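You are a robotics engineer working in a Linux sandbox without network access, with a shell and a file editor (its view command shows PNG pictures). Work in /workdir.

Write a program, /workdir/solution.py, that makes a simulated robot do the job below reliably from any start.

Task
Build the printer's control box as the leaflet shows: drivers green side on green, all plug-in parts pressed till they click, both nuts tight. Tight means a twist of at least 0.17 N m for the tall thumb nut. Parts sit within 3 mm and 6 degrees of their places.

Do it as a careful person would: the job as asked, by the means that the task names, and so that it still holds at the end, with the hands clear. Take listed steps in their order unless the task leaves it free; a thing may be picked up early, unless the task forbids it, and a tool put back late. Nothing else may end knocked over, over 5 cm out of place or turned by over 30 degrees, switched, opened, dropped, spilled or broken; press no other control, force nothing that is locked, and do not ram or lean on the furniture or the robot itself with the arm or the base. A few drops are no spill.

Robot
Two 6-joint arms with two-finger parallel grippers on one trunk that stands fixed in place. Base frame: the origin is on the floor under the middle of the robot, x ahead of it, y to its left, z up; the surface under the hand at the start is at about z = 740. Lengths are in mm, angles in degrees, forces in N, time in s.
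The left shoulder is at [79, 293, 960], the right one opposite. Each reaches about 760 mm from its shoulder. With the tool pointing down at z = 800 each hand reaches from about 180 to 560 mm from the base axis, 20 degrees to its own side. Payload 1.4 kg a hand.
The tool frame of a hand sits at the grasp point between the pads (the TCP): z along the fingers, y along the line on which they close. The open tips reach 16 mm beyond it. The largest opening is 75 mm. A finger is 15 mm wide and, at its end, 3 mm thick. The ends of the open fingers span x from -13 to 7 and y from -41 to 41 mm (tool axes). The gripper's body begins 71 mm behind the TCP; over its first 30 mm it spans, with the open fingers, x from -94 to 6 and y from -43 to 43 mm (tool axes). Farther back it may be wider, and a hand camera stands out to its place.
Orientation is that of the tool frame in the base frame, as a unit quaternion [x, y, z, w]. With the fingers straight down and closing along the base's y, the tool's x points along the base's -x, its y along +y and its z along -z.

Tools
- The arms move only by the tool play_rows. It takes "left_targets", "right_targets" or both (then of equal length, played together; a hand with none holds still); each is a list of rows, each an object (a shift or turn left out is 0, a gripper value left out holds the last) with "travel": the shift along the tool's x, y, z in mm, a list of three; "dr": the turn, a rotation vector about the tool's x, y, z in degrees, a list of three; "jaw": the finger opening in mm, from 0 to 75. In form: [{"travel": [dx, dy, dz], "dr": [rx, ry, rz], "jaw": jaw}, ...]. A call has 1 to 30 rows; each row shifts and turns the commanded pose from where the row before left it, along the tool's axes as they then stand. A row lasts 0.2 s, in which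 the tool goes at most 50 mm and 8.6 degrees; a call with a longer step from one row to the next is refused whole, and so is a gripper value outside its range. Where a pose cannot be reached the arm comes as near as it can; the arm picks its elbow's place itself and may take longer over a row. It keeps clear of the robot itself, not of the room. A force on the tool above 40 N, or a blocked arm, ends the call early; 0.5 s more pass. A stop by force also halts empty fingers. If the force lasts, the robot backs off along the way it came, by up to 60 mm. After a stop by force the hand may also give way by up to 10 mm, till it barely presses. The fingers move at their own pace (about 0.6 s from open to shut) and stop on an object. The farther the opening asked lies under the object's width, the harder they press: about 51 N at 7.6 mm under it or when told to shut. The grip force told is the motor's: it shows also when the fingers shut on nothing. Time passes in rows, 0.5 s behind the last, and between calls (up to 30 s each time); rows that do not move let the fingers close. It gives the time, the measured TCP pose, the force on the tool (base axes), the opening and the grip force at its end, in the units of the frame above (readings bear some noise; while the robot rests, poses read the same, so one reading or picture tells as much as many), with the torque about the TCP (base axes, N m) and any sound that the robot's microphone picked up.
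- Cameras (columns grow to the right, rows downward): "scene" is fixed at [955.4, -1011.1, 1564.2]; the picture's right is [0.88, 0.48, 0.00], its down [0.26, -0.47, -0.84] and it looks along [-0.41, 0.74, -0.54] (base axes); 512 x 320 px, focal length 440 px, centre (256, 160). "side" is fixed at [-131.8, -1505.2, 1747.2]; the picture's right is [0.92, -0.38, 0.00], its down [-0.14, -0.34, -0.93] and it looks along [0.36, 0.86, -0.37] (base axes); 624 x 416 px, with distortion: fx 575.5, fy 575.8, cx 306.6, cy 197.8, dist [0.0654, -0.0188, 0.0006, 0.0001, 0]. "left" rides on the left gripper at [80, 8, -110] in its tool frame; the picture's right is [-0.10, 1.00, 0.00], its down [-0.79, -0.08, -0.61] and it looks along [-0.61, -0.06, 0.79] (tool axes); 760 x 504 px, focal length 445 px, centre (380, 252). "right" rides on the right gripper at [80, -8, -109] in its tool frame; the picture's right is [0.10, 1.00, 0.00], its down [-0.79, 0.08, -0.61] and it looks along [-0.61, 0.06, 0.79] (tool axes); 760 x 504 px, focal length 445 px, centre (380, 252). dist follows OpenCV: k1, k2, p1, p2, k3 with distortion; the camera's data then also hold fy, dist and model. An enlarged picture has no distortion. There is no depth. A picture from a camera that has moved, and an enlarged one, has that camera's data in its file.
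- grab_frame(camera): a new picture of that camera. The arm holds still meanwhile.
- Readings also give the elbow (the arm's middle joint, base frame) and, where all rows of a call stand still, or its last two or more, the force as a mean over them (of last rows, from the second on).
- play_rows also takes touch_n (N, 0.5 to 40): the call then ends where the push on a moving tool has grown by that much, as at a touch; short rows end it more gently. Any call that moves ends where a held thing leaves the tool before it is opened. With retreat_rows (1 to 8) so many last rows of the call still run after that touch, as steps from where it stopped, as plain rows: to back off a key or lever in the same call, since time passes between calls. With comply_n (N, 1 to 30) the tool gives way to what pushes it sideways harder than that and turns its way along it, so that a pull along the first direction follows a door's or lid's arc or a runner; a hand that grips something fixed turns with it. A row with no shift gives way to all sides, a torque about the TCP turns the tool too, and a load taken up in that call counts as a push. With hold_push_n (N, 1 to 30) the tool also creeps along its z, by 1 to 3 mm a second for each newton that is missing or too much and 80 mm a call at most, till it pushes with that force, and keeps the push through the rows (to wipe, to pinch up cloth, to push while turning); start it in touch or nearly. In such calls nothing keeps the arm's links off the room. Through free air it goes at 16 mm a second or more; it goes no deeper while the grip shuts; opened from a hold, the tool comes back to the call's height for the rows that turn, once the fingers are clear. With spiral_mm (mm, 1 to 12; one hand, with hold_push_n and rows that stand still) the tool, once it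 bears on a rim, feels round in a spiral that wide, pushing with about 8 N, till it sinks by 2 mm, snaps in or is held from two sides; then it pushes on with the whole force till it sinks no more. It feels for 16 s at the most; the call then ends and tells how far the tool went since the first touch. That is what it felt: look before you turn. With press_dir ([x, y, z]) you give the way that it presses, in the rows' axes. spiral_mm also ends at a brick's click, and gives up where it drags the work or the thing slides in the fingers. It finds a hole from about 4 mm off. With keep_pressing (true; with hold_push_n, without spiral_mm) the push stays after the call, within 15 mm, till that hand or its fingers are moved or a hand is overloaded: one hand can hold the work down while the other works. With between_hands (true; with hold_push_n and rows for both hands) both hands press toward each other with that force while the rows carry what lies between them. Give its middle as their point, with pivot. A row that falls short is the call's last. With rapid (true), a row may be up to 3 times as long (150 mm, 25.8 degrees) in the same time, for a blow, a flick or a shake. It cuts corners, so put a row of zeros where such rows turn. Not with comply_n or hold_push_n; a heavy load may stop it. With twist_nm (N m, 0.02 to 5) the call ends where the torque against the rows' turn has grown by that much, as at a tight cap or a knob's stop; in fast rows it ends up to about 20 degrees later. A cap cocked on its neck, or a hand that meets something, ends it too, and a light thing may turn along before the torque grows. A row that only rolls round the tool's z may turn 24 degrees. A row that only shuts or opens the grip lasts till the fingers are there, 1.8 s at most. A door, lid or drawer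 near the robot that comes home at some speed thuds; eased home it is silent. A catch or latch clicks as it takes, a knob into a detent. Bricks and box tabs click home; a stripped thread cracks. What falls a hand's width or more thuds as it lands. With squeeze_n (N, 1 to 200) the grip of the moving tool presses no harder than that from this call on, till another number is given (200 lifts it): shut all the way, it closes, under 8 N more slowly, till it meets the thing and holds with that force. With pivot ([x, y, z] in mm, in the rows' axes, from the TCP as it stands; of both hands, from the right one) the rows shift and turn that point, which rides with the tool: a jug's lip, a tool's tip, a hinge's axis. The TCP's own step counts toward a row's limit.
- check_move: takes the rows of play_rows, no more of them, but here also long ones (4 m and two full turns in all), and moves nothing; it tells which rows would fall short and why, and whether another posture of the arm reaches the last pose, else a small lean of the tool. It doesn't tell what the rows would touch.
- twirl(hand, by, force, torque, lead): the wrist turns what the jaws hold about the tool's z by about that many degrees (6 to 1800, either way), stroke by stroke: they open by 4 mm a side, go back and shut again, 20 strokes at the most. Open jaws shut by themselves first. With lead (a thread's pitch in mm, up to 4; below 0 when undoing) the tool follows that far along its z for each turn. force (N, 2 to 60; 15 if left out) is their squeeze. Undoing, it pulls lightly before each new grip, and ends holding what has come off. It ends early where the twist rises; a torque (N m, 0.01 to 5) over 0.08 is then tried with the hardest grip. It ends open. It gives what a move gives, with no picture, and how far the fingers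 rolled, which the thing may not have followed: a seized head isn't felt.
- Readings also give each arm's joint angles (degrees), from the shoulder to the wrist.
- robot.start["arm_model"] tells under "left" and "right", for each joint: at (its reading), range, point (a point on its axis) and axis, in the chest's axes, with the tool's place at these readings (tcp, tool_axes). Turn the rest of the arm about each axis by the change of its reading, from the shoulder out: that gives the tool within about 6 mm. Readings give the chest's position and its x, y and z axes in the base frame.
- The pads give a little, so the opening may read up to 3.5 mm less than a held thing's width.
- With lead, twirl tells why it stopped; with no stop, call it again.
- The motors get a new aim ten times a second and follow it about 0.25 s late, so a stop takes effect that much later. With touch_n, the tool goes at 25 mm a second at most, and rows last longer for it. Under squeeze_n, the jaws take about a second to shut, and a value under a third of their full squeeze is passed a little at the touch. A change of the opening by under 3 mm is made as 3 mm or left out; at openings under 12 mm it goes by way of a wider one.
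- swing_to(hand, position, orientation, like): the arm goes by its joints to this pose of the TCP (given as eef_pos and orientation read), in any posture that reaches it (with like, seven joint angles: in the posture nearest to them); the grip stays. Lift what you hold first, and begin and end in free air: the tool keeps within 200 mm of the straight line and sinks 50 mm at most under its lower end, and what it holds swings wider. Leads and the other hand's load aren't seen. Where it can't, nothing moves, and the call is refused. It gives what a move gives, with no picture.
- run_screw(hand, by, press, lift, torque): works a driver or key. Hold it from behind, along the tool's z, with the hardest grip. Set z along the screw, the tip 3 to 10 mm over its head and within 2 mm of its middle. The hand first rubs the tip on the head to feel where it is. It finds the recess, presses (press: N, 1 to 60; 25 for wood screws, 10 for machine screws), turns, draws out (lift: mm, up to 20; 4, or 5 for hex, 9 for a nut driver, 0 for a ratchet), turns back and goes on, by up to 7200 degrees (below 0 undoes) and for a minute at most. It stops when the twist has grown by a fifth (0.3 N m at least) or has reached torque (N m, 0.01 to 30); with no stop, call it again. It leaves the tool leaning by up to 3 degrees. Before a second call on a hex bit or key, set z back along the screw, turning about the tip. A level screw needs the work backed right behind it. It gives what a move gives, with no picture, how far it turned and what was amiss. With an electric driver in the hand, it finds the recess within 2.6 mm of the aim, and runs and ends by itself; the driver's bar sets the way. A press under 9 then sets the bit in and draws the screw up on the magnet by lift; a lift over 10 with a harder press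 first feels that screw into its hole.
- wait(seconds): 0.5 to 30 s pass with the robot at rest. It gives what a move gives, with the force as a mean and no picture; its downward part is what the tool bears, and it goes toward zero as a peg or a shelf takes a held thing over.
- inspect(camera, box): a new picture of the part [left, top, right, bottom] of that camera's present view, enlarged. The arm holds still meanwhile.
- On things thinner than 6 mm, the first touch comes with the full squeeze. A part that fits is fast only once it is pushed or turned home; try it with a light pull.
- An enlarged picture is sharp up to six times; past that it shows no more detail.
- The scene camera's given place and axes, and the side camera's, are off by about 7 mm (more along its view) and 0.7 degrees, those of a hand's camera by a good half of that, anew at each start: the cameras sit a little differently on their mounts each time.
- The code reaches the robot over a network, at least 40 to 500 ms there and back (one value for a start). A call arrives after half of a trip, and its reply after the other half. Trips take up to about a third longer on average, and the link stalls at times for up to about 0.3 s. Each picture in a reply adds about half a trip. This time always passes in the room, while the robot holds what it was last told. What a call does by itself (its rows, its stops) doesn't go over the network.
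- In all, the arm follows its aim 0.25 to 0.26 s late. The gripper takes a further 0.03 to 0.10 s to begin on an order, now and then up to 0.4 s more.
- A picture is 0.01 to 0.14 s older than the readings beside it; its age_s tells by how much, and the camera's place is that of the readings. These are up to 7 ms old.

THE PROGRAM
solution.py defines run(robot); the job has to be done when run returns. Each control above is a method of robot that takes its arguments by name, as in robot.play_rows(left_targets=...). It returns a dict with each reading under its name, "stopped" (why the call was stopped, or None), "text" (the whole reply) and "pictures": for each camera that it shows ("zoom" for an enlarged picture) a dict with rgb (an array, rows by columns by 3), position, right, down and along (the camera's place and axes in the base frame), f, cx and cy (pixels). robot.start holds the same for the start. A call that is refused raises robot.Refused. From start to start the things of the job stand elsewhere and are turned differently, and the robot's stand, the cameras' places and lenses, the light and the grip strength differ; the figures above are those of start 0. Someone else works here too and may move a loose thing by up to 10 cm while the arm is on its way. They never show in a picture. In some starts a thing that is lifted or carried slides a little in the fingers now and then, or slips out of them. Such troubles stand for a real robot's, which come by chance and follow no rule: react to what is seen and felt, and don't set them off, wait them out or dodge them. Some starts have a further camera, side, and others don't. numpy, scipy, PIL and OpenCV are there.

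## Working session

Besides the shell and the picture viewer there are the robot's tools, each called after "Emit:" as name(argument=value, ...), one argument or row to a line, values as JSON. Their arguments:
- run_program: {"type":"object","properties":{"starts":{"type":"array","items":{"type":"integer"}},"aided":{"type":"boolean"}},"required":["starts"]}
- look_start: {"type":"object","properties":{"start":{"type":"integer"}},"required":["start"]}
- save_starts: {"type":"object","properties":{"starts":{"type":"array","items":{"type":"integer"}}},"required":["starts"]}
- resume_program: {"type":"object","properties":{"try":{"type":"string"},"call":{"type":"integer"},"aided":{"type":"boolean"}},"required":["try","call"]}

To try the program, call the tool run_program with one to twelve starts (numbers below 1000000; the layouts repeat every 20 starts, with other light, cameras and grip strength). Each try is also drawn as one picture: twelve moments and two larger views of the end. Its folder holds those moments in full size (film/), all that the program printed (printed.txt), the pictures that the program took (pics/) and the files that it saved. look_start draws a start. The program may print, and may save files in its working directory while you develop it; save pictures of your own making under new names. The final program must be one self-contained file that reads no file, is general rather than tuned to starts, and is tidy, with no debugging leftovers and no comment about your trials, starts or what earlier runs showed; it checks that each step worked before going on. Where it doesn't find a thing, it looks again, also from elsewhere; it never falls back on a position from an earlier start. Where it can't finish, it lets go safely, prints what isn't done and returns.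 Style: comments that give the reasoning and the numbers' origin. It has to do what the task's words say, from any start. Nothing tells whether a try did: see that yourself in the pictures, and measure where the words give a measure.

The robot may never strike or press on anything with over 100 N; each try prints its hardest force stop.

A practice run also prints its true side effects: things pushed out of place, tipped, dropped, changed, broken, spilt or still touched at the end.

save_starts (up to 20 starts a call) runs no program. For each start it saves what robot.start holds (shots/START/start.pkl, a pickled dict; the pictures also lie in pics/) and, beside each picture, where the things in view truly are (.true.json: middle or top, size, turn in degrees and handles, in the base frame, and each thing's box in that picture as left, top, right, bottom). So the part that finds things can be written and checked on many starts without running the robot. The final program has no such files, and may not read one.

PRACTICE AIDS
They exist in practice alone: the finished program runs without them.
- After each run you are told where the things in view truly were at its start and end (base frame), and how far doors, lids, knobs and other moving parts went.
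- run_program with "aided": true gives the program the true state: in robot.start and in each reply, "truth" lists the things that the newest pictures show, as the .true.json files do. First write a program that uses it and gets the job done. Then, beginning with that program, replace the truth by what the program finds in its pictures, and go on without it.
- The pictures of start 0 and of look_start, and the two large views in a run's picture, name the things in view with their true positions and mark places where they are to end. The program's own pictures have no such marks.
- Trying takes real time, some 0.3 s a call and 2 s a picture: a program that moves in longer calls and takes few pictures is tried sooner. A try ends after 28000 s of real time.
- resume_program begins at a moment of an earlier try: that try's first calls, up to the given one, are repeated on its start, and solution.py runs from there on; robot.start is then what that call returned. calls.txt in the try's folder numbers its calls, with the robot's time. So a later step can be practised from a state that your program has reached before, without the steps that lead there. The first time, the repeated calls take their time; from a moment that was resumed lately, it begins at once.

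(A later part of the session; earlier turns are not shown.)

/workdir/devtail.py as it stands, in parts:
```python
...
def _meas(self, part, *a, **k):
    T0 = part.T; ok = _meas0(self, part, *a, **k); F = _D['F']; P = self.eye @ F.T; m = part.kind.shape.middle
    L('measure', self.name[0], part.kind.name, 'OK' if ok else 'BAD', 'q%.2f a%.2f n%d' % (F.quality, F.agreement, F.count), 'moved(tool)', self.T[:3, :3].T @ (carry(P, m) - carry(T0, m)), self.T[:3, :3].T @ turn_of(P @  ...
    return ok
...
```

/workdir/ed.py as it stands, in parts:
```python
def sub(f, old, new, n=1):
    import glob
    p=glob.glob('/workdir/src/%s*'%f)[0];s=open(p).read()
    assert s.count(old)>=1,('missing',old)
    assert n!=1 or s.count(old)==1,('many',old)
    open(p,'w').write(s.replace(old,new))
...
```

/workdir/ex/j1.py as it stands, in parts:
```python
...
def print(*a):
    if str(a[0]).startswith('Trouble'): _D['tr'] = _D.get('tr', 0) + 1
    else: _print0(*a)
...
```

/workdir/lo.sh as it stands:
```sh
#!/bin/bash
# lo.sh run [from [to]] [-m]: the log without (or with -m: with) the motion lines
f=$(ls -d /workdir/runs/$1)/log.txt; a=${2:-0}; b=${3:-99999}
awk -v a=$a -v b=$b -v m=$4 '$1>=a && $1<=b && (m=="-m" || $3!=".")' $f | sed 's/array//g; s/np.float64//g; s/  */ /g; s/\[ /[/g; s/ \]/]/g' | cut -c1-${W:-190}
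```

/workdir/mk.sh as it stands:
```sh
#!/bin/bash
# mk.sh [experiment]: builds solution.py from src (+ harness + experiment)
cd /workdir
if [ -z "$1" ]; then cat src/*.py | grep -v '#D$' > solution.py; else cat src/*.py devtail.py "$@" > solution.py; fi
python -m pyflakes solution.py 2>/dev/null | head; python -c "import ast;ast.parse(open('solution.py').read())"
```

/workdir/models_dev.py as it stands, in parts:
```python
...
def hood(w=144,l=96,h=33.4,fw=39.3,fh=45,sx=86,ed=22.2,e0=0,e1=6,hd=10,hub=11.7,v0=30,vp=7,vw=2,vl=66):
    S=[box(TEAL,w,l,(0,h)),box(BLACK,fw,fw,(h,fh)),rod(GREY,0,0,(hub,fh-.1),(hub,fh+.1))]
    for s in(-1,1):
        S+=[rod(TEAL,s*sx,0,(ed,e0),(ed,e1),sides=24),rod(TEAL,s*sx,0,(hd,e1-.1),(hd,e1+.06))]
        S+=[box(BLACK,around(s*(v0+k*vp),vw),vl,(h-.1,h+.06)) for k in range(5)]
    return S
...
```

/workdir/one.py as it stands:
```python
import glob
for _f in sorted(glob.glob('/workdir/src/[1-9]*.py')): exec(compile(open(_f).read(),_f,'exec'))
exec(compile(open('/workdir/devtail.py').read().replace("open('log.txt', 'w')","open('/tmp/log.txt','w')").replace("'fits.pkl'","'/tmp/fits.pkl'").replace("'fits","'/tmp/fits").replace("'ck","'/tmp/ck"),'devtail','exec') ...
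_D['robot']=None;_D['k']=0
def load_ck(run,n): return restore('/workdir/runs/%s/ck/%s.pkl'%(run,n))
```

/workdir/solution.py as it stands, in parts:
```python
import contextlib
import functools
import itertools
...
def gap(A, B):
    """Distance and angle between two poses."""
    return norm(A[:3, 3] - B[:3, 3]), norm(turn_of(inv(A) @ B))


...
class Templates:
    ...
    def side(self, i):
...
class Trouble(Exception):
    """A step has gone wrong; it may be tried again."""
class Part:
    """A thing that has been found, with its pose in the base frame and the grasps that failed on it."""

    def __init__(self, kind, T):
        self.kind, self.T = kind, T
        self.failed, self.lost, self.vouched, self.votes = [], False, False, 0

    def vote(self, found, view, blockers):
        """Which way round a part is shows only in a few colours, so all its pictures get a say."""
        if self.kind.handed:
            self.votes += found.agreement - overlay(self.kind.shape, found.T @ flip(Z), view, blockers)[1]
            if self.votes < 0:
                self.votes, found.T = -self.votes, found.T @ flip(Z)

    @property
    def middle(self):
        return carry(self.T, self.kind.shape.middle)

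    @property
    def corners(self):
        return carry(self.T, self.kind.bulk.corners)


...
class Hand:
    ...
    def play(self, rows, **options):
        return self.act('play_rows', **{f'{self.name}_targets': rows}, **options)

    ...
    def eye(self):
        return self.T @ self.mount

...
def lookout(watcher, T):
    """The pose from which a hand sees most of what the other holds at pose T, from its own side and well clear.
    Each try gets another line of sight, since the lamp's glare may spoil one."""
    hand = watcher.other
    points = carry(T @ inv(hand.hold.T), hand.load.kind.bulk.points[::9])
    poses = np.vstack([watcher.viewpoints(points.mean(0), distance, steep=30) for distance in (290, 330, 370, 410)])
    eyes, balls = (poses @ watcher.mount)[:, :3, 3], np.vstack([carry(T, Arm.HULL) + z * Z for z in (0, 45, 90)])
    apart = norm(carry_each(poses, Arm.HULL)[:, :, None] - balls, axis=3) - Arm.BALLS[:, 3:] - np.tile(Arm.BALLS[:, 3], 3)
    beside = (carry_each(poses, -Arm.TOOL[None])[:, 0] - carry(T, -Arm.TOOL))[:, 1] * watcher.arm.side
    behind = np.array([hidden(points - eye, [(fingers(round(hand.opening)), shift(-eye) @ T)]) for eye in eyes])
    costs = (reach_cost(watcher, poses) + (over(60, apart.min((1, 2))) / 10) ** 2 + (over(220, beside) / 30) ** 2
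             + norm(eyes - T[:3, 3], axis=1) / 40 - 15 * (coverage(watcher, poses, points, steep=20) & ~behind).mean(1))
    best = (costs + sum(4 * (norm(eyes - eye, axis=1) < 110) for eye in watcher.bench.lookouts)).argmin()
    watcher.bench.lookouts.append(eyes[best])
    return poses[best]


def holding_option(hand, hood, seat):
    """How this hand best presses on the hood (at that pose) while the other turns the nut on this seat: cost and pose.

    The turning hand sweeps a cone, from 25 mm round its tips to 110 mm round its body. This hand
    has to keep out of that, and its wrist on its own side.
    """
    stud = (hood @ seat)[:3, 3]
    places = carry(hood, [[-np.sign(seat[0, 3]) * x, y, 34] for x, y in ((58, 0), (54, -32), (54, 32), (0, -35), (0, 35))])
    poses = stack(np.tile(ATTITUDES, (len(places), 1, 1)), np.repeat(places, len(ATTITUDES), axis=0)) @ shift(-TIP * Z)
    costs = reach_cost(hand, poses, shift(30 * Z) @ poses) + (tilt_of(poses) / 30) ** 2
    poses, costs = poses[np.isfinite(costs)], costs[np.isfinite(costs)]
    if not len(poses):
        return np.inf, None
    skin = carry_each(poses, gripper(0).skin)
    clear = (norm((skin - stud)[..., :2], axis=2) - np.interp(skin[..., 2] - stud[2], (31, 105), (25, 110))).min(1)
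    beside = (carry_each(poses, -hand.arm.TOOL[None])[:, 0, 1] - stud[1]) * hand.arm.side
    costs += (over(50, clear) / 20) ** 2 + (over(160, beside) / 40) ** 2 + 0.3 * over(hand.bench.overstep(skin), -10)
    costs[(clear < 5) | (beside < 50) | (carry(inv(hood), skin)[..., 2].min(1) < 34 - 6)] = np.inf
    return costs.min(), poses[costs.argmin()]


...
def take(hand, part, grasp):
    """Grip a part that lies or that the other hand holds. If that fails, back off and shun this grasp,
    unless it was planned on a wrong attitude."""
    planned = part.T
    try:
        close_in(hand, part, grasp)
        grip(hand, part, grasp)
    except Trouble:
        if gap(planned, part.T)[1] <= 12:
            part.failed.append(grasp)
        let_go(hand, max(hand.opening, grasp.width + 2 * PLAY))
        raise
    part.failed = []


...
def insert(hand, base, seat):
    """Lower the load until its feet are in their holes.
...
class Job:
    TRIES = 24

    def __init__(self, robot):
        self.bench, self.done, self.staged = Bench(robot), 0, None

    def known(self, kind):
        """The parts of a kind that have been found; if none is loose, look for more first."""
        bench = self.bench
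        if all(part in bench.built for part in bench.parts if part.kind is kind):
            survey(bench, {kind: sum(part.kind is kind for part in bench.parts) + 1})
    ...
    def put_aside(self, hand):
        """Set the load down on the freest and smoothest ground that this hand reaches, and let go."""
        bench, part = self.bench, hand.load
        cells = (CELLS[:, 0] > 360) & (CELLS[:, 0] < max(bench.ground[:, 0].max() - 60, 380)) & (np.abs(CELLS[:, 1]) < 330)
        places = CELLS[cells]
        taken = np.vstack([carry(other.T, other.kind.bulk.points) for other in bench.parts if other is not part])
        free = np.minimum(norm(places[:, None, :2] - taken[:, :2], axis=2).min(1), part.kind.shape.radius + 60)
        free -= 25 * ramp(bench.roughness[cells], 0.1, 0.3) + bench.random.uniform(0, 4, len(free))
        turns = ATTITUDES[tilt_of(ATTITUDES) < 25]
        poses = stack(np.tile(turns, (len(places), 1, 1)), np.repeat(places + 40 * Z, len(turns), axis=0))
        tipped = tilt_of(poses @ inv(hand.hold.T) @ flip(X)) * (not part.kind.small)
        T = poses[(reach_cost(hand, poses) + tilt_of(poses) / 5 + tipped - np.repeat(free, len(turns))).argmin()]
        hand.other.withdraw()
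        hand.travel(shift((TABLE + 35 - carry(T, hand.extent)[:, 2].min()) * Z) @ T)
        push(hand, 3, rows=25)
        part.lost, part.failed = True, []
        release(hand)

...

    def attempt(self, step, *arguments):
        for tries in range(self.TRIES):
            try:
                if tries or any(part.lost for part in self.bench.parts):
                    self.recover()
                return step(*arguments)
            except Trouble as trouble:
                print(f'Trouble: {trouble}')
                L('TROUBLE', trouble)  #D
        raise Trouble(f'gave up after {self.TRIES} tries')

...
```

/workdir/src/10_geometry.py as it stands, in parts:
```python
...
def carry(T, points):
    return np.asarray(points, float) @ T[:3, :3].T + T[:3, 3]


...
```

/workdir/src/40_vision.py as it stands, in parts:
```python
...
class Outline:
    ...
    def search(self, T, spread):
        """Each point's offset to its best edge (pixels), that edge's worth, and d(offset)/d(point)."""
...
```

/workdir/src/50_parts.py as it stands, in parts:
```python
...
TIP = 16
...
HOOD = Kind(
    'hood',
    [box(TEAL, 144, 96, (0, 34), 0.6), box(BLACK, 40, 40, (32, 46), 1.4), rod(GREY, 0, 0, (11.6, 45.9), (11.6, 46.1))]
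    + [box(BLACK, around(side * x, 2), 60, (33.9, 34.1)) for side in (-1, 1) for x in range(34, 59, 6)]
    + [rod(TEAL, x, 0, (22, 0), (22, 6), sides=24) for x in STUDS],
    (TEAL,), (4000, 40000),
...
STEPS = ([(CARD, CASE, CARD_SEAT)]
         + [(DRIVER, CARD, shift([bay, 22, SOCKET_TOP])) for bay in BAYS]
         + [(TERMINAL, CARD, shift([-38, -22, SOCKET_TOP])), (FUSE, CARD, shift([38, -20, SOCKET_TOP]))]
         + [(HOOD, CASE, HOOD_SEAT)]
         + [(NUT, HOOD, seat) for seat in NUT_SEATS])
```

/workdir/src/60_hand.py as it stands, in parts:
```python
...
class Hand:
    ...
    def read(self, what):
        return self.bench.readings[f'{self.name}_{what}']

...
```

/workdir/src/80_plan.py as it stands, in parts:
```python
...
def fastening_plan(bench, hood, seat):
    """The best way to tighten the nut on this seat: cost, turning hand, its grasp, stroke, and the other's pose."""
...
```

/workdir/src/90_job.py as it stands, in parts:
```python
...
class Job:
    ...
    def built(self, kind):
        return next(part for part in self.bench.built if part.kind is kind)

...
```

View /workdir/runs/029_start304/film.png

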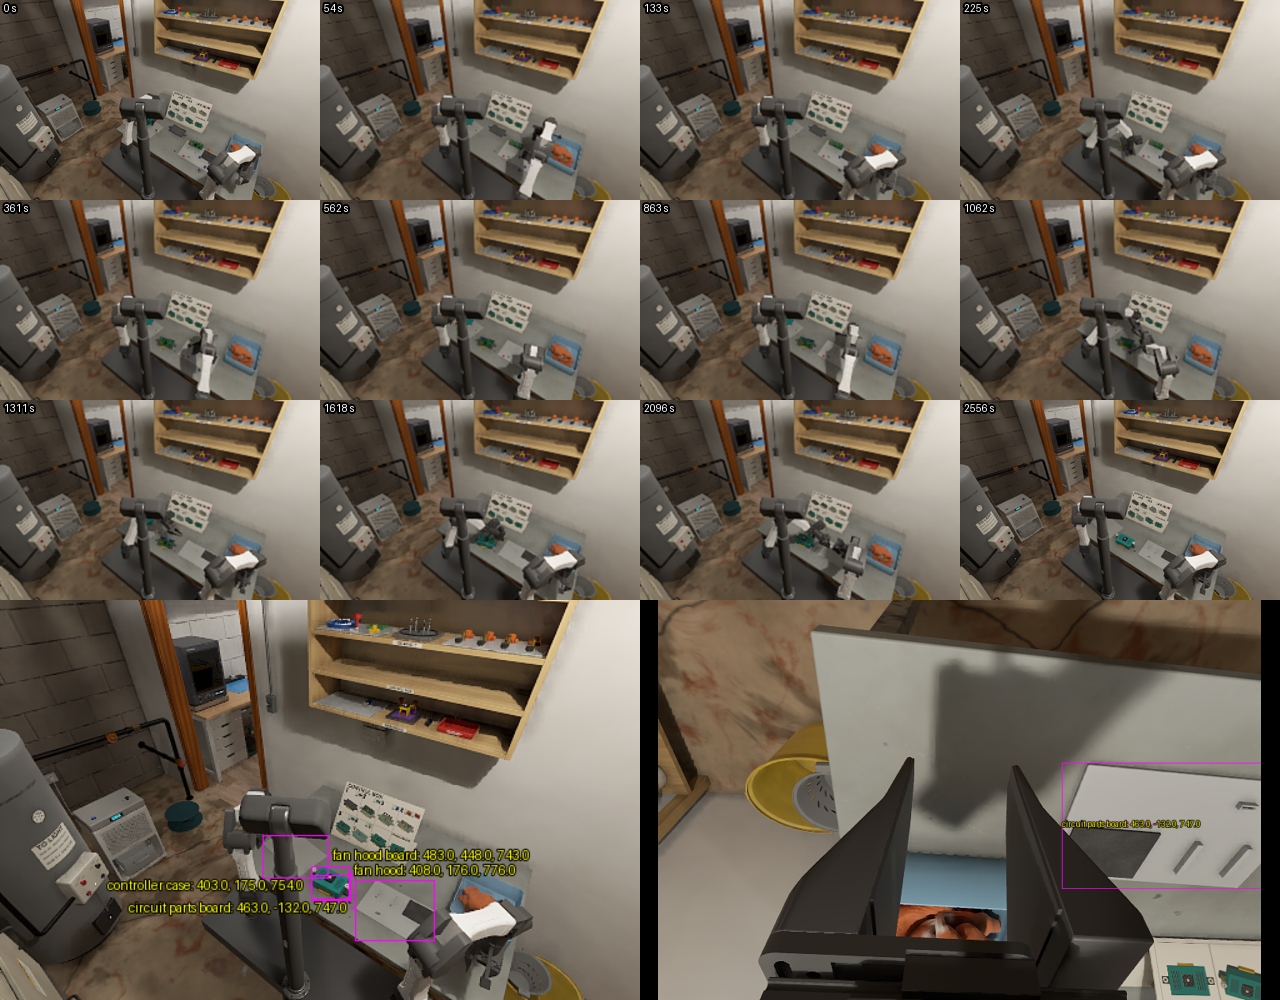

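```bash
cd /workdir && export OMP_NUM_THREADS=1 && cat > /tmp/t3.py <<'E'
exec(open('/workdir/one.py').read())
import re,os
for r in sorted(glob.glob('/workdir/runs/029_*')):
    lines=open(r+'/log.txt').read().split('\n'); r=os.path.basename(r)
    idx=[i for i,l in enumerate(lines) if 'checkpoint' in l and 'started' in l]
    for k,i in enumerate(idx):
        n=int(lines[i].split()[0]); j=load_ck(r,n); b=j.bench; hood=j.built(HOOD); seat=STEPS[j.done][2]
        cost,hand,grasp,stroke,holder=fastening_plan(b,hood.T,seat)
        end=next(e for e in range(i,len(lines)) if 'done' in lines[e])
        tilts=[int(re.findall(r't(\d+)>',l)[-1]) for l in lines[i:end] if ' stroke ' in l and re.findall(r't(\d+)>',l)]
        at=[l for l in lines[i:end] if 'keep_pressing' in l][0]
        p=np.array(re.search(r' at \[([^\]]*)\]',at).group(1).split(),float); F=re.search(r' F \[([^\]]*)\]',at).group(1)
        print(r[-3:],k,hand.name[0],'cost %.1f'%cost,stroke,'place',carry(inv(hood.T)@holder,TIP*Z),'dir',(inv(hood.T)@holder)[:3,2],'F',F,'max tilt',max(tilts),len(tilts))
E
python /tmp/t3.py
```

```text
300 0 l cost 2.3 140 place [54. 32. 34.] dir [-0.4 -0.3 -0.9] F  2.5 -8.1 18.4 max tilt 0 18
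300 1 r cost 2.4 140 place [-54. -32.  34.] dir [ 0.5 -0.  -0.9] F  3.4  8.8 19.3 max tilt 0 18
303 0 l cost 2.6 140 place [58. -0. 34.] dir [-0.4 -0.2 -0.9] F -2.9 -9.2 18.8 max tilt 0 18
303 1 r cost 2.8 140 place [-54.  32.  34.] dir [ 0.5  0.1 -0.9] F  1.8  8.7 17.8 max tilt 0 18
304 0 l cost 2.3 140 place [ 54. -32.  34.] dir [-0.5 -0.1 -0.9] F  2.2 -8.7 18.2 max tilt 0 18
304 1 r cost 6.9 100 place [-54. -32.  34.] dir [ 0.5 -0.1 -0.9] F -0.2  9.5 21.5 max tilt 4 24
305 0 r cost 3.4 140 place [54. 32. 34.] dir [-0.5  0.1 -0.9] F  4.2 10.6 19.7 max tilt 1 17
305 1 l cost 2.3 140 place [-58.  -0.  34.] dir [ 0.4  0.2 -0.9] F   0.7 -11.9  19.7 max tilt 0 18
306 0 r cost 2.5 140 place [54. 32. 34.] dir [-0.4 -0.2 -0.9] F  1.5 11.5 19.9 max tilt 0 18
306 1 l cost 3.5 140 place [-54. -32.  34.] dir [ 0.3  0.4 -0.9] F  -4.  -10.4  18.8 max tilt 0 18
307 0 r cost 2.3 140 place [54. 32. 34.] dir [-0.5  0.1 -0.9] F  6.2  7.4 18.8 max tilt 0 18
307 1 l cost 2.3 140 place [-54. -32.  34.] dir [ 0.4  0.3 -0.9] F  0.  -9.6 18.5 max tilt 0 18
308 0 r cost 3.3 140 place [54. 32. 34.] dir [-0.5  0.1 -0.9] F -0.1 11.2 19.7 max tilt 0 18
308 1 l cost 2.5 140 place [-58.   0.  34.] dir [ 0.5  0.1 -0.9] F  3.6 -9.6 18.3 max tilt 0 18
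309 0 r cost 2.6 140 place [54. 32. 34.] dir [-0.5  0.1 -0.9] F  6.4  6.3 19.2 max tilt 0 18
309 1 l cost 2.3 140 place [-54.  32.  34.] dir [ 0.5  0.  -0.9] F -2.6 -7.1 17.6 max tilt 0 18
311 0 l cost 2.4 140 place [58.  0. 34.] dir [-0.4 -0.2 -0.9] F  -1.8 -10.6  19.3 max tilt 0 18
311 1 r cost 2.7 140 place [-54.  32.  34.] dir [ 0.5  0.1 -0.9] F  2.4  7.9 18.7 max tilt 1 18
312 0 r cost 3.3 140 place [ 54. -32.  34.] dir [-0.4  0.3 -0.9] F -2.5  8.5 17.5 max tilt 0 18
312 1 l cost 3.1 140 place [-58.   0.  34.] dir [ 0.3 -0.3 -0.9] F  1.6 -6.5 19.1 max tilt 0 18
315 0 l cost 2.7 140 place [54. 32. 34.] dir [-0.3 -0.3 -0.9] F  1.5 -9.1 18.7 max tilt 0 18
315 1 r cost 2.3 140 place [-54.  32.  34.] dir [ 0.5  0.1 -0.9] F  1.6  8.3 19.  max tilt 0 18
316 0 r cost 2.5 140 place [54. 32. 34.] dir [-0.5  0.1 -0.9] F  5.6  7.3 19.2 max tilt 0 18
316 1 l cost 2.3 140 place [-54.  32.  34.] dir [ 0.5  0.1 -0.9] F -2.5 -5.3 18.  max tilt 1 18
```

```bash
cd /workdir && python - <<'E'
import cv2,glob,numpy as np
fs=glob.glob('runs/029_start303/fits/0727*')+glob.glob('runs/029_start307/fits/0777*')+glob.glob('runs/029_start300/fits/0472*')[:1]+glob.glob('runs/029_start307/fits/0594*')[:1]
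print(fs)
ims=[cv2.resize(cv2.imread(f),(570,378)) for f in fs]
while len(ims)<4: ims.append(ims[0]*0)
cv2.imwrite('v/a1.png',np.vstack([np.hstack(ims[:2]),np.hstack(ims[2:4])]))
E
W=150 ./lo.sh 029_start307 530 660 | grep -v checkpoint | cut -c1-150 | sed -E 's/moved\(tool\)//'
```

```text
['runs/029_start303/fits/0727_card.jpg', 'runs/029_start307/fits/0777_card.jpg']
 534 947 measure r fuse OK q0.62 a0.98 n135  [-0.3 0.5 -0.3] [0.6 -0.3 -0.] vs truth [1.1 -2. -1.6] yaw -111/69 tilt 89/90 
 536 948 measure r fuse OK q0.60 a0.98 n135  [1. 0.4 0.5] [0.2 -0.2 -0.1] vs truth [0.3 -1.3 -2.1] yaw -111/69 tilt 88/90 
 538 951 TROUBLE something is in the way beside the fuse
 538 951 pick fuse 58.4 right [348.3 -94.3 740.9] w19 pad[-0. -3.3 8.3] a-75
 544 958 measure r fuse OK q0.55 a0.99 n134  [1.3 0.4 -0.1] [-0.2 -0.8 -0.1] vs truth [-2.3 -1.6 -1.] yaw -111/69 tilt 88/90 
 546 960 measure r fuse OK q0.53 a0.98 n135  [-0.8 -0.2 -0.] [-0.2 -0.3 -0.] vs truth [-1.7 -2. -1.1] yaw -111/69 tilt 87/90 
 548 963 TROUBLE something is in the way beside the fuse
 548 963 pick fuse 73.9 right [346.3 -95. 741.9] w19 pad[0. -2.1 8.1] a-90
 553 969 measure r fuse OK q0.59 a0.98 n135  [-0.4 -0.5 -0.1] [-0.1 0.2 -0.] vs truth [1.2 -2.3 -1.5] yaw -112/69 tilt 89/90 
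 556 972 measure r fuse OK q0.58 a0.98 n135  [0. -0.1 0.5] [-0.1 -0.4 -0.2] vs truth [1.1 -2.4 -2.1] yaw -111/69 tilt 89/90 
 558 975 TROUBLE something is in the way beside the fuse
 558 975 pick fuse 76.5 right [349.1 -95.4 740.9] w19 pad[-0. -3.7 0.8] a+105
 564 988 measure r fuse OK q0.37 a0.95 n121  [-0.1 -0.1 -0.4] [-1.4 0.9 -0.7] vs truth [-0.1 -1.9 -2.1] yaw -111/69 tilt 94/90 
 567 990 measure r fuse OK q0.44 a0.96 n117  [-0. -0.4 -0.3] [-0.4 0.7 -0.] vs truth [-0. -1.5 -1.9] yaw -111/69 tilt 93/90 
 576 1001 holding w19 pad[-0.1 -6.6 -0.3] a+105 finish inf onward 29.3
 576 1001 pass 31.1 w19 pad[0. 0.5 8.9] a-30 [407.6 -116.3 932.] [-8.3 88. -46.7]
 586 1024 measure l fuse OK q0.68 a0.96 n109  [-0.4 2.1 -1.2] [0. 0.8 0.1] vs truth [5.6 -2.9 -0.6] yaw 6/-174 tilt 40/41 
 589 1027 measure l fuse OK q0.67 a0.93 n115  [-0.3 -2.2 1.3] [0.3 0. 0.2] vs truth [3.5 -4.5 -0.7] yaw 6/-174 tilt 40/41 
 597 1041 TROUBLE the left hand missed the fuse
 601 1048 holding w19 pad[0. -5.4 -0.6] a+105 finish inf onward 41.6
 601 1048 pass 42.4 w19 pad[0. 0.5 8.9] a-30 [432.3 -96. 910.] [39.3 84.1 -37.3]
 611 1066 measure l fuse OK q0.74 a0.98 n115  [-0.4 -0.3 1.7] [0.3 1.4 0.4] vs truth [4.6 -4.6 -0.4] yaw -1/180 tilt 61/62 
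 613 1068 measure l fuse OK q0.76 a0.98 n115  [-1.1 -0.3 1.] [-0.2 0.2 -0.2] vs truth [3.8 -5.9 -0.1] yaw -0/180 tilt 61/62 
 621 1082 TROUBLE the left hand missed the fuse
 625 1091 holding w19 pad[-0. -6.7 -0.2] a+105 finish inf onward 49.1
 625 1091 pass 50.2 w19 pad[0. 0.5 8.9] a-30 [448.2 -76.1 941.9] [9.1 84. -53.6]
 634 1106 measure l fuse OK q0.67 a0.88 n115  [0. -0. 0.6] [0.2 0.6 0.3] vs truth [4.6 -5.1 -1.1] yaw 10/-171 tilt 53/53 
 636 1107 measure l fuse OK q0.70 a0.88 n115  [-0.5 -0.2 -0.] [0.5 0.3 0.] vs truth [4.2 -5.2 -0.7] yaw 9/-171 tilt 53/53 
 641 1118 TROUBLE the left hand missed the fuse
 654 1147 identify r fuse OK [419.7 -140.3 750.4] q0.58 a0.98 n117 low 1 vs truth [1.2 -2.6 -5.2] yaw -90/-90 tilt 87/90
 654 1147 pick fuse 50.7 left [425.2 -138.6 743.8] w19 pad[0.1 -4.1 8.9] a+45
```

View /workdir/v/a1.png

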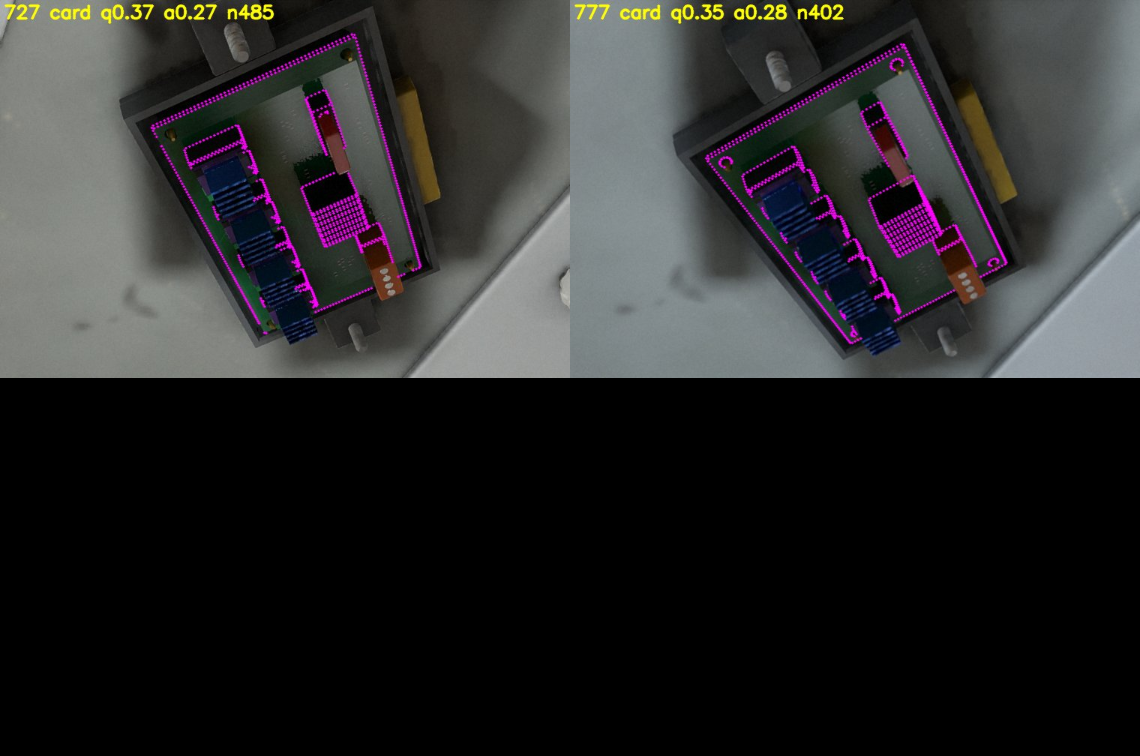

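```bash
cd /workdir && W=150 ./lo.sh 029_start307 589 597 -m | grep -v measure; W=150 ./lo.sh 029_start307 636 645 -m | grep -v measure; echo; W=140 ./lo.sh 029_start300 465 560 | grep -v checkpoint | sed -E 's/moved\(tool\)//' | cut -c1-130 | head -40
```

```text
 590 1028 . l 2 d [-0.9 -2.3 6.5] at [402.6 -89.8 937.2] F [-1.4 0.7 0.1] w 26.9 
 591 1029 . l 2 d [-1.8 1.7 -0.2] at [404.8 -90.9 939.2] F [1.2 -0.6 0.3] w 26.9 
 592 1030 . l 2 d [0.5 -0.4 -0.9] at [405.9 -90.1 938.9] F [-0.5 0.2 -0.1] w 26.9 
 593 1032 . l 2 d [-0.1 -1.8 3.6] at [403.9 -93.3 938.8] F [-0.9 0.6 0.1] w 26.9 
 594 1033 . l 2 d [0.9 0.6 0.9] at [405.6 -94. 938.5] F [-1.5 0.9 0.7] w 26.9 
 595 1038 . l 1 d [0 0 0] [0] {'squeeze_n': 200} at [405.2 -94.3 938.5] F [1.7 -0.3 0.4] w 23.5 
 596 1039 . l 1 d [0 0 0] [31.5] at [404.8 -94.1 938.1] F [0.8 -0.7 0.4] w 31.4 
 597 1041 . l 5 d [0.6 2.2 -45.3] at [402.6 -54.2 950.5] F [0.8 -0.8 0.4] w 31.4 
 597 1041 TROUBLE the left hand missed the fuse
 637 1108 . l 2 d [-0.2 -0.7 5.5] at [445.6 -51. 947.8] F [-1. 0.7 0.2] w 27.2 
 638 1110 . l 2 d [-0.1 -0.1 3.8] at [446.4 -54.9 947.5] F [-0.6 1.2 0.3] w 27.2 
 639 1115 . l 1 d [0 0 0] [0] {'squeeze_n': 200} at [446.3 -55.2 947.4] F [-0.4 1.2 0.] w 23.5 
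 640 1116 . l 1 d [0 0 0] [31.5] at [447.5 -55.1 947.7] F [-1.3 0.1 0.6] w 31.6 
 641 1118 . l 5 d [1. 2.1 -45.2] at [436.7 -12.3 952.5] F [0.7 -0.9 0.2] w 31.6 
 641 1118 TROUBLE the left hand missed the fuse
 642 1123 . l 20 d [257.1 164.3 -303.5] at [246.5 445.8 977.7] F [-1.4 -0.4 -1.2] w 31.6 
 643 1124 . r 4 d [18.7 8.8 -13.9] at [451.3 -72.1 959.5] F [0.3 0.1 -0.8] w 17.9 
 644 1126 . r 3 d [0. -0. -0.] at [451.3 -72.1 959.5] F [0. -0.4 -0.3] w 17.9 
 645 1131 . r 23 d [-53.1 -85.6 111.8] at [428.9 -137.5 803.] F [-0.2 -0.7 0.7] w 17.9 

 466 854 measure r card OK q0.51 a0.73 n384  [0.8 -0.2 -1.8] [0. -0.1 0.] vs truth [1.5 2.4 2.5] yaw -105/-104 tilt 1/0 
 467 854 measure r terminal block OK q0.48 a0.83 n179  [-0.1 -0.5 -2.2] [0.1 -1.4 -0.1] vs truth [1.4 2.8 2.7] yaw -105/76 tilt 2
 467 854 sits terminal block 0.3 1.2 [0.1 -0.8 -1.] [-1.1 -0. 0.4]
 467 854 pick fuse 70.6 right [361.7 -217.2 745.9] w19 pad[-0. 0.9 0.5] a+120
 472 875 TROUBLE the fuse is turned otherwise than it seemed
 472 875 pick fuse 56.9 right [360.1 -218.8 747.] w19 pad[0.3 2.8 8.] a+60
 476 883 TROUBLE the fuse is turned otherwise than it seemed
 476 883 pick fuse 70.7 right [361.9 -215.9 749.4] w19 pad[0. 0.9 0.5] a+120
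 482 891 measure r fuse OK q0.44 a0.98 n123  [-0.2 2.5 -0.] [0.6 1.1 -0.3] vs truth [-2.7 2.6 -2.] yaw -49/-52 tilt 109/114 
 485 894 measure r fuse OK q0.50 a0.98 n123  [1.2 -1.1 -0.2] [0.4 1.2 0.] vs truth [-2.8 1. -1.4] yaw -49/-52 tilt 108/114 
 487 897 TROUBLE something is in the way beside the fuse
 487 897 pick fuse 58.4 right [359.2 -219. 747.6] w19 pad[0.3 2.9 7.8] a+60
 493 908 TROUBLE the fuse is turned otherwise than it seemed
 493 908 pick fuse 14.1 right [360.4 -215.2 742.3] w19 pad[0.1 2.4 9.4] a+30
 497 914 TROUBLE the fuse is turned otherwise than it seemed
 497 914 pick fuse 69.4 right [359.2 -214. 747.7] w19 pad[0.8 4.1 7.2] a+61
 501 922 TROUBLE the fuse is turned otherwise than it seemed
 501 922 pick fuse 14.0 right [363.4 -209. 741.5] w19 pad[-0.1 -1.3 9.1] a+31
 505 928 TROUBLE the fuse is turned otherwise than it seemed
 505 928 pick fuse 72.0 right [359.2 -214. 747.7] w19 pad[-0. -1. 7.7] a+105
 510 935 measure r fuse OK q0.44 a0.95 n117  [0.6 -1.5 -0.2] [0.3 -0.9 -0.] vs truth [-1.4 0.9 -0.6] yaw 123/-55 tilt 114/112 
 512 937 measure r fuse OK q0.48 a0.96 n117  [-0.2 0.2 -0.] [0.1 0.2 0.1] vs truth [-1.3 1.2 -0.6] yaw 123/-55 tilt 114/112 
 519 945 holding w19 pad[-0.2 -5.1 6.] a+104 finish inf onward 100.5
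 519 945 pass 103.0 w19 pad[0.5 0.9 2.9] a+90 [435.9 -65.7 988.4] [41.6 90.8 -5.]
 529 961 measure l fuse OK q0.39 a0.93 n107  [0.3 0.4 1.9] [0.6 49.9 -3.] vs truth [2.3 2. -0.9] yaw 94/-29 tilt 144/147 
 530 963 TROUBLE the fuse is turned otherwise than it seemed
 535 970 holding w19 pad[0.4 0. 3.7] a+102 finish inf onward 17.1
 535 970 pass 17.3 w19 pad[0. 0.3 9.] a-15 [446.3 -104.3 878.9] [30.9 66.3 -68.2]
 543 991 TROUBLE the fuse is turned otherwise than it seemed
 547 999 holding w19 pad[0.2 4.6 6.] a+102 finish inf onward 100.8
 547 999 pass 102.8 w19 pad[-0.5 -0.9 2.9] a+90 [397. -96. 947.2] [44.3 89. -10.6]
 556 1019 measure l fuse OK q0.53 a0.76 n118  [-1.7 -0.1 -0.9] [0.7 0.4 0.] vs truth [3.5 1.5 -1.5] yaw -28/-27 tilt 166/166 
 558 1020 measure l fuse OK q0.47 a0.94 n108  [1.4 -0.1 1.5] [0.7 0.1 -0.5] vs truth [2.2 -0. -1.6] yaw -28/-27 tilt 166/166 
```

```bash
cd /workdir && cat ed.py && cat > /tmp/e.py <<'E'
import sys; sys.path.insert(0,'/workdir')
from ed import *
sub('10','import contextlib\n','''"""Builds the printer's control box: card, four drivers, terminal block, fuse, hood and two thumb nuts.

The arms are soft and their readings miss by millimetres and degrees, while the parts have about a millimetre
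of play. So nothing is done by the readings alone. Each part has a small model whose edges and colours are
fitted to enlarged pictures of the hand cameras, and a hand steers by what its own camera sees.

1. Both hands look at the card from several postures, which calibrates the arms.
2. They search the table for all parts, and pull the case to where they can point straight down at it.
3. In the leaflet's order each part is picked up, passed from hand to hand if it lies on its side,
   aimed and lowered. Plug-in parts are pressed until they click; card and hood are checked by eye.
4. One hand holds the box down while the other turns each nut until it stops at the full twist.

A step that goes wrong raises Trouble. Then the hands make sure of what they hold, search for what is lost,
and try the step again.
"""

import contextlib
''')
sub('80','sum(4 * (norm(eyes - eye','sum(8 * (norm(eyes - eye')
sub('80','''    has to keep out of that, and its wrist on its own side.
''','''    has to keep out of that, and its wrist on its own side. It presses between the fan and the hood's
    rim, but 20 mm or more from the hood's end, or the box would tip.
''')
sub('80','''    places = carry(hood, [[-np.sign(seat[0, 3]) * x, y, 34] for x, y in ((58, 0), (54, -32), (54, 32), (0, -35), (0, 35))])
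''','''    places = carry(hood, [[-np.sign(seat[0, 3]) * x, y, 34]
                          for x, y in ((52, 0), (48, -27), (48, 27), (0, -35), (0, 35))])
''')
sub('85','''    unless it was planned on a wrong attitude."""''','''    unless it was planned on a wrong attitude. Two views may keep contradicting each other on that,
    so from the third such surprise on it is shunned as well."""''')
sub('85','''        if gap(planned, part.T)[1] <= 12:
            part.failed.append(grasp)''','''        surprise = gap(planned, part.T)[1] > 12
        part.surprises += surprise
        if not surprise or part.surprises >= 3:
            part.failed.append(grasp)''')
sub('85','''        raise
    part.failed = []''','''        raise
    part.failed, part.surprises = [], 0''')
sub('60','''    """A thing that has been found, with its pose in the base frame and the grasps that failed on it."""
''','''    """A thing that has been found, with its pose T in the base frame.

    failed     are the grasps that went wrong on it.
    surprises  counts how often it has turned out to lie otherwise than it seemed.
    lost       it has to be searched for.
    vouched    while one hand holds it, the other has seen its attitude.
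    votes      is the evidence that it is this way round.
    """
''')
sub('60','''        self.failed, self.lost, self.vouched, self.votes = [], False, False, 0''','''        self.failed, self.surprises, self.lost, self.vouched, self.votes = [], 0, False, False, 0''')
sub('90','''        part.lost, part.failed = True, []
        release''','''        part.lost, part.failed, part.surprises = True, [], 0
        release''')
sub('90','''    TRIES = 24
''','''    # Most troubles are noticed before anything is touched and cost only seconds, so a step may be tried often.
    TRIES = 36
''')
sub('90','''    def attempt(self, step, *arguments):
''','''    def attempt(self, step, *arguments):
        """Try a step until it works. A ValueError comes from a choice among poses of which none was left."""
''')
sub('90','''            except Trouble as trouble:
                print(f'Trouble: {trouble}')''','''            except (Trouble, ValueError) as trouble:
                print(f'Trouble: {trouble}')''')
E
python /tmp/e.py && ./mk.sh && awk 'length>120 {print FILENAME": "FNR": "length}' solution.py | wc -l; awk 'length>120 {print FNR": "$0}' solution.py | cut -c1-170
```

```text
def sub(f, old, new, n=1):
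    import glob
    p=glob.glob('/workdir/src/%s*'%f)[0];s=open(p).read()
    assert s.count(old)>=1,('missing',old)
    assert n!=1 or s.count(old)==1,('many',old)
    open(p,'w').write(s.replace(old,new))
def between(f, start, end, new):
    import glob
    p=glob.glob('/workdir/src/%s*'%f)[0];s=open(p).read()
    a=s.index(start);b=s.index(end,a+1) if end else len(s)
    open(p,'w').write(s[:a]+new+s[b:])
29
203:         for start, way, length, radius in ((self.foot, -Z, 80, 45), (self.foot + self.SHOULDER * out, upper, self.UPPER, 35)):
619:         u, v = np.clip(np.int32(np.round(view.pixel(carry(P, outline.points)) / cell)), 0, np.array(grid.shape[1::-1]) - 1).T
637:         return retilt(shape, found, views, blockers, 0.05 if loose else CLEARLY) if loose or found.score < SURE else found
718:     rings = [[[x, opening / 2 + y, z] for x in (least, 5.8 if z == TIP else 6.84 + z / 97) for y in (inner, outer + play)]
820:         for (axis, width, point, depth, cost), side, degrees in itertools.product(self.grips, (1, -1), range(0, 360, 15)):
850:     [(X, 12.95, (0, 0, 12), 4, 0), (Y, 13.87, (0, 0, 12), 4, 0), (X, 15.45, (0, 0, 0), 4.5, 0), (Y, 20.3, (0, 0, 0), 4.5, 0)],
858:     + [box(GREY, around(5.08 * (k - 1.5), 3.44), around(y, 0.2), around(5.53, 5.2)) for k in range(4) for y in (-5.55, 5.55)]
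871:     [(X, 19, (0, 0, 8), 3, 0), (X, 19, (0, 0, 1), 3, 0), (Y, 5, (0, 0, 8.5), 3.5, IN_PASSING), (Y, 5, (0, 0, 1), 3, IN_PASSING + 1),
878:                  for lobe in range(0, 360, 72) for a in (-9, -4, 4, 9) for bevel, z in ((0.5, 31), (0, 31.5), (0, 41), (1, 42))])
884:     [(axis, width, (0, 0, z), depth, 0) for axis in (X, Y) for width, z, depth in ((14, 7, 5), (14, 21, 5), (24, 36, 6))],
885:     entry=9, caught=1.3, twins=[spin(degrees * Z) for degrees in range(30, 360, 30)], mimics=[spin(12 * Z), spin(24 * Z)],
1016:             return 10 if other not in self.built else 32 if part.kind is NUT else 20 if gap(other.T, part.T)[1] < 12 else 10
1263:         return poses[(self.arm.room(poses) > 6) & (points[..., 2].min(1) > TABLE + height) & (self.bench.overstep(points) < 0)]
1299:         if kind.area[0] < area < kind.area[1] and view.holds(pixel, 15) and norm((CELLS - place)[:, :2], axis=1).min() < 40:
1370:     return free & (np.abs(x) < 0.78 * z) & (y > -0.52 * z) & (distance < 520) & (rays[..., 2] < -np.sin(np.radians(steep)) * distance)
1374:     """Note the strongest edge within 28 mm of these cells. Rims and ribs show in every picture, shadows only in some."""
1385:         return [kind for kind, n in wanted.items() if sum(part.kind is kind and not part.lost for part in bench.parts) < n]
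1446:     fits = [fit(shape, shift([0, y, z]) @ inv(hand.mount), [view], 8, doubt=(10, 0.3)) for y in (-6, 0, 6) for z in (-12, 0, 12)]
1572:     apart = norm(carry_each(poses, Arm.HULL)[:, :, None] - balls, axis=3) - Arm.BALLS[:, 3:] - np.tile(Arm.BALLS[:, 3], 3)
1620:             total = np.max([np.roll(costs, -k) for k in range(stroke // 10 + 1)], axis=0) + (lean / 12) ** 2 + 140 / stroke
1649:         slack, first = np.concatenate([hand.slack for hand in hands]), np.cumsum([0] + [len(h.skin) for h in hands[:-1]])
1650:         return np.array([np.minimum.reduceat(gripper(round(g.width), PLAY).clearance(carry(inv(g.T), skin)) - slack, first)
1698:         costs = {hand: np.minimum(finish[hand], (pass_table(part.kind) + costs[hand.other]).min(1)) for hand in bench.hands}
1709:     picks = {(hand, part): pick_options(hand, part)[0] for hand in bench.hands for part in [case] + [p for p, _ in loads]}
1728:         costs = {hand: picks[hand, case] + reach_cost(hand, *(T @ grasps for T in way), goal @ grasps @ shift(-STANDOFF * Z))
1731:         options.append((3 + costs[hand].min() + abs(yaw) / 45 + shoving(way), work(goal), hand, costs[hand].argmin(), goal))
2132:         cells = (CELLS[:, 0] > 360) & (CELLS[:, 0] < max(bench.ground[:, 0].max() - 60, 380)) & (np.abs(CELLS[:, 1]) < 330)
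2234:                 onward = pass_costs(kind, [hand.hold], kind.grasps)[0] + costs_to_go(bench, part, base.T @ seat)[hand.other]
2279:         """Start a nut, unless that has been done. Then one hand turns it, and the other keeps the box from spinning along."""
```

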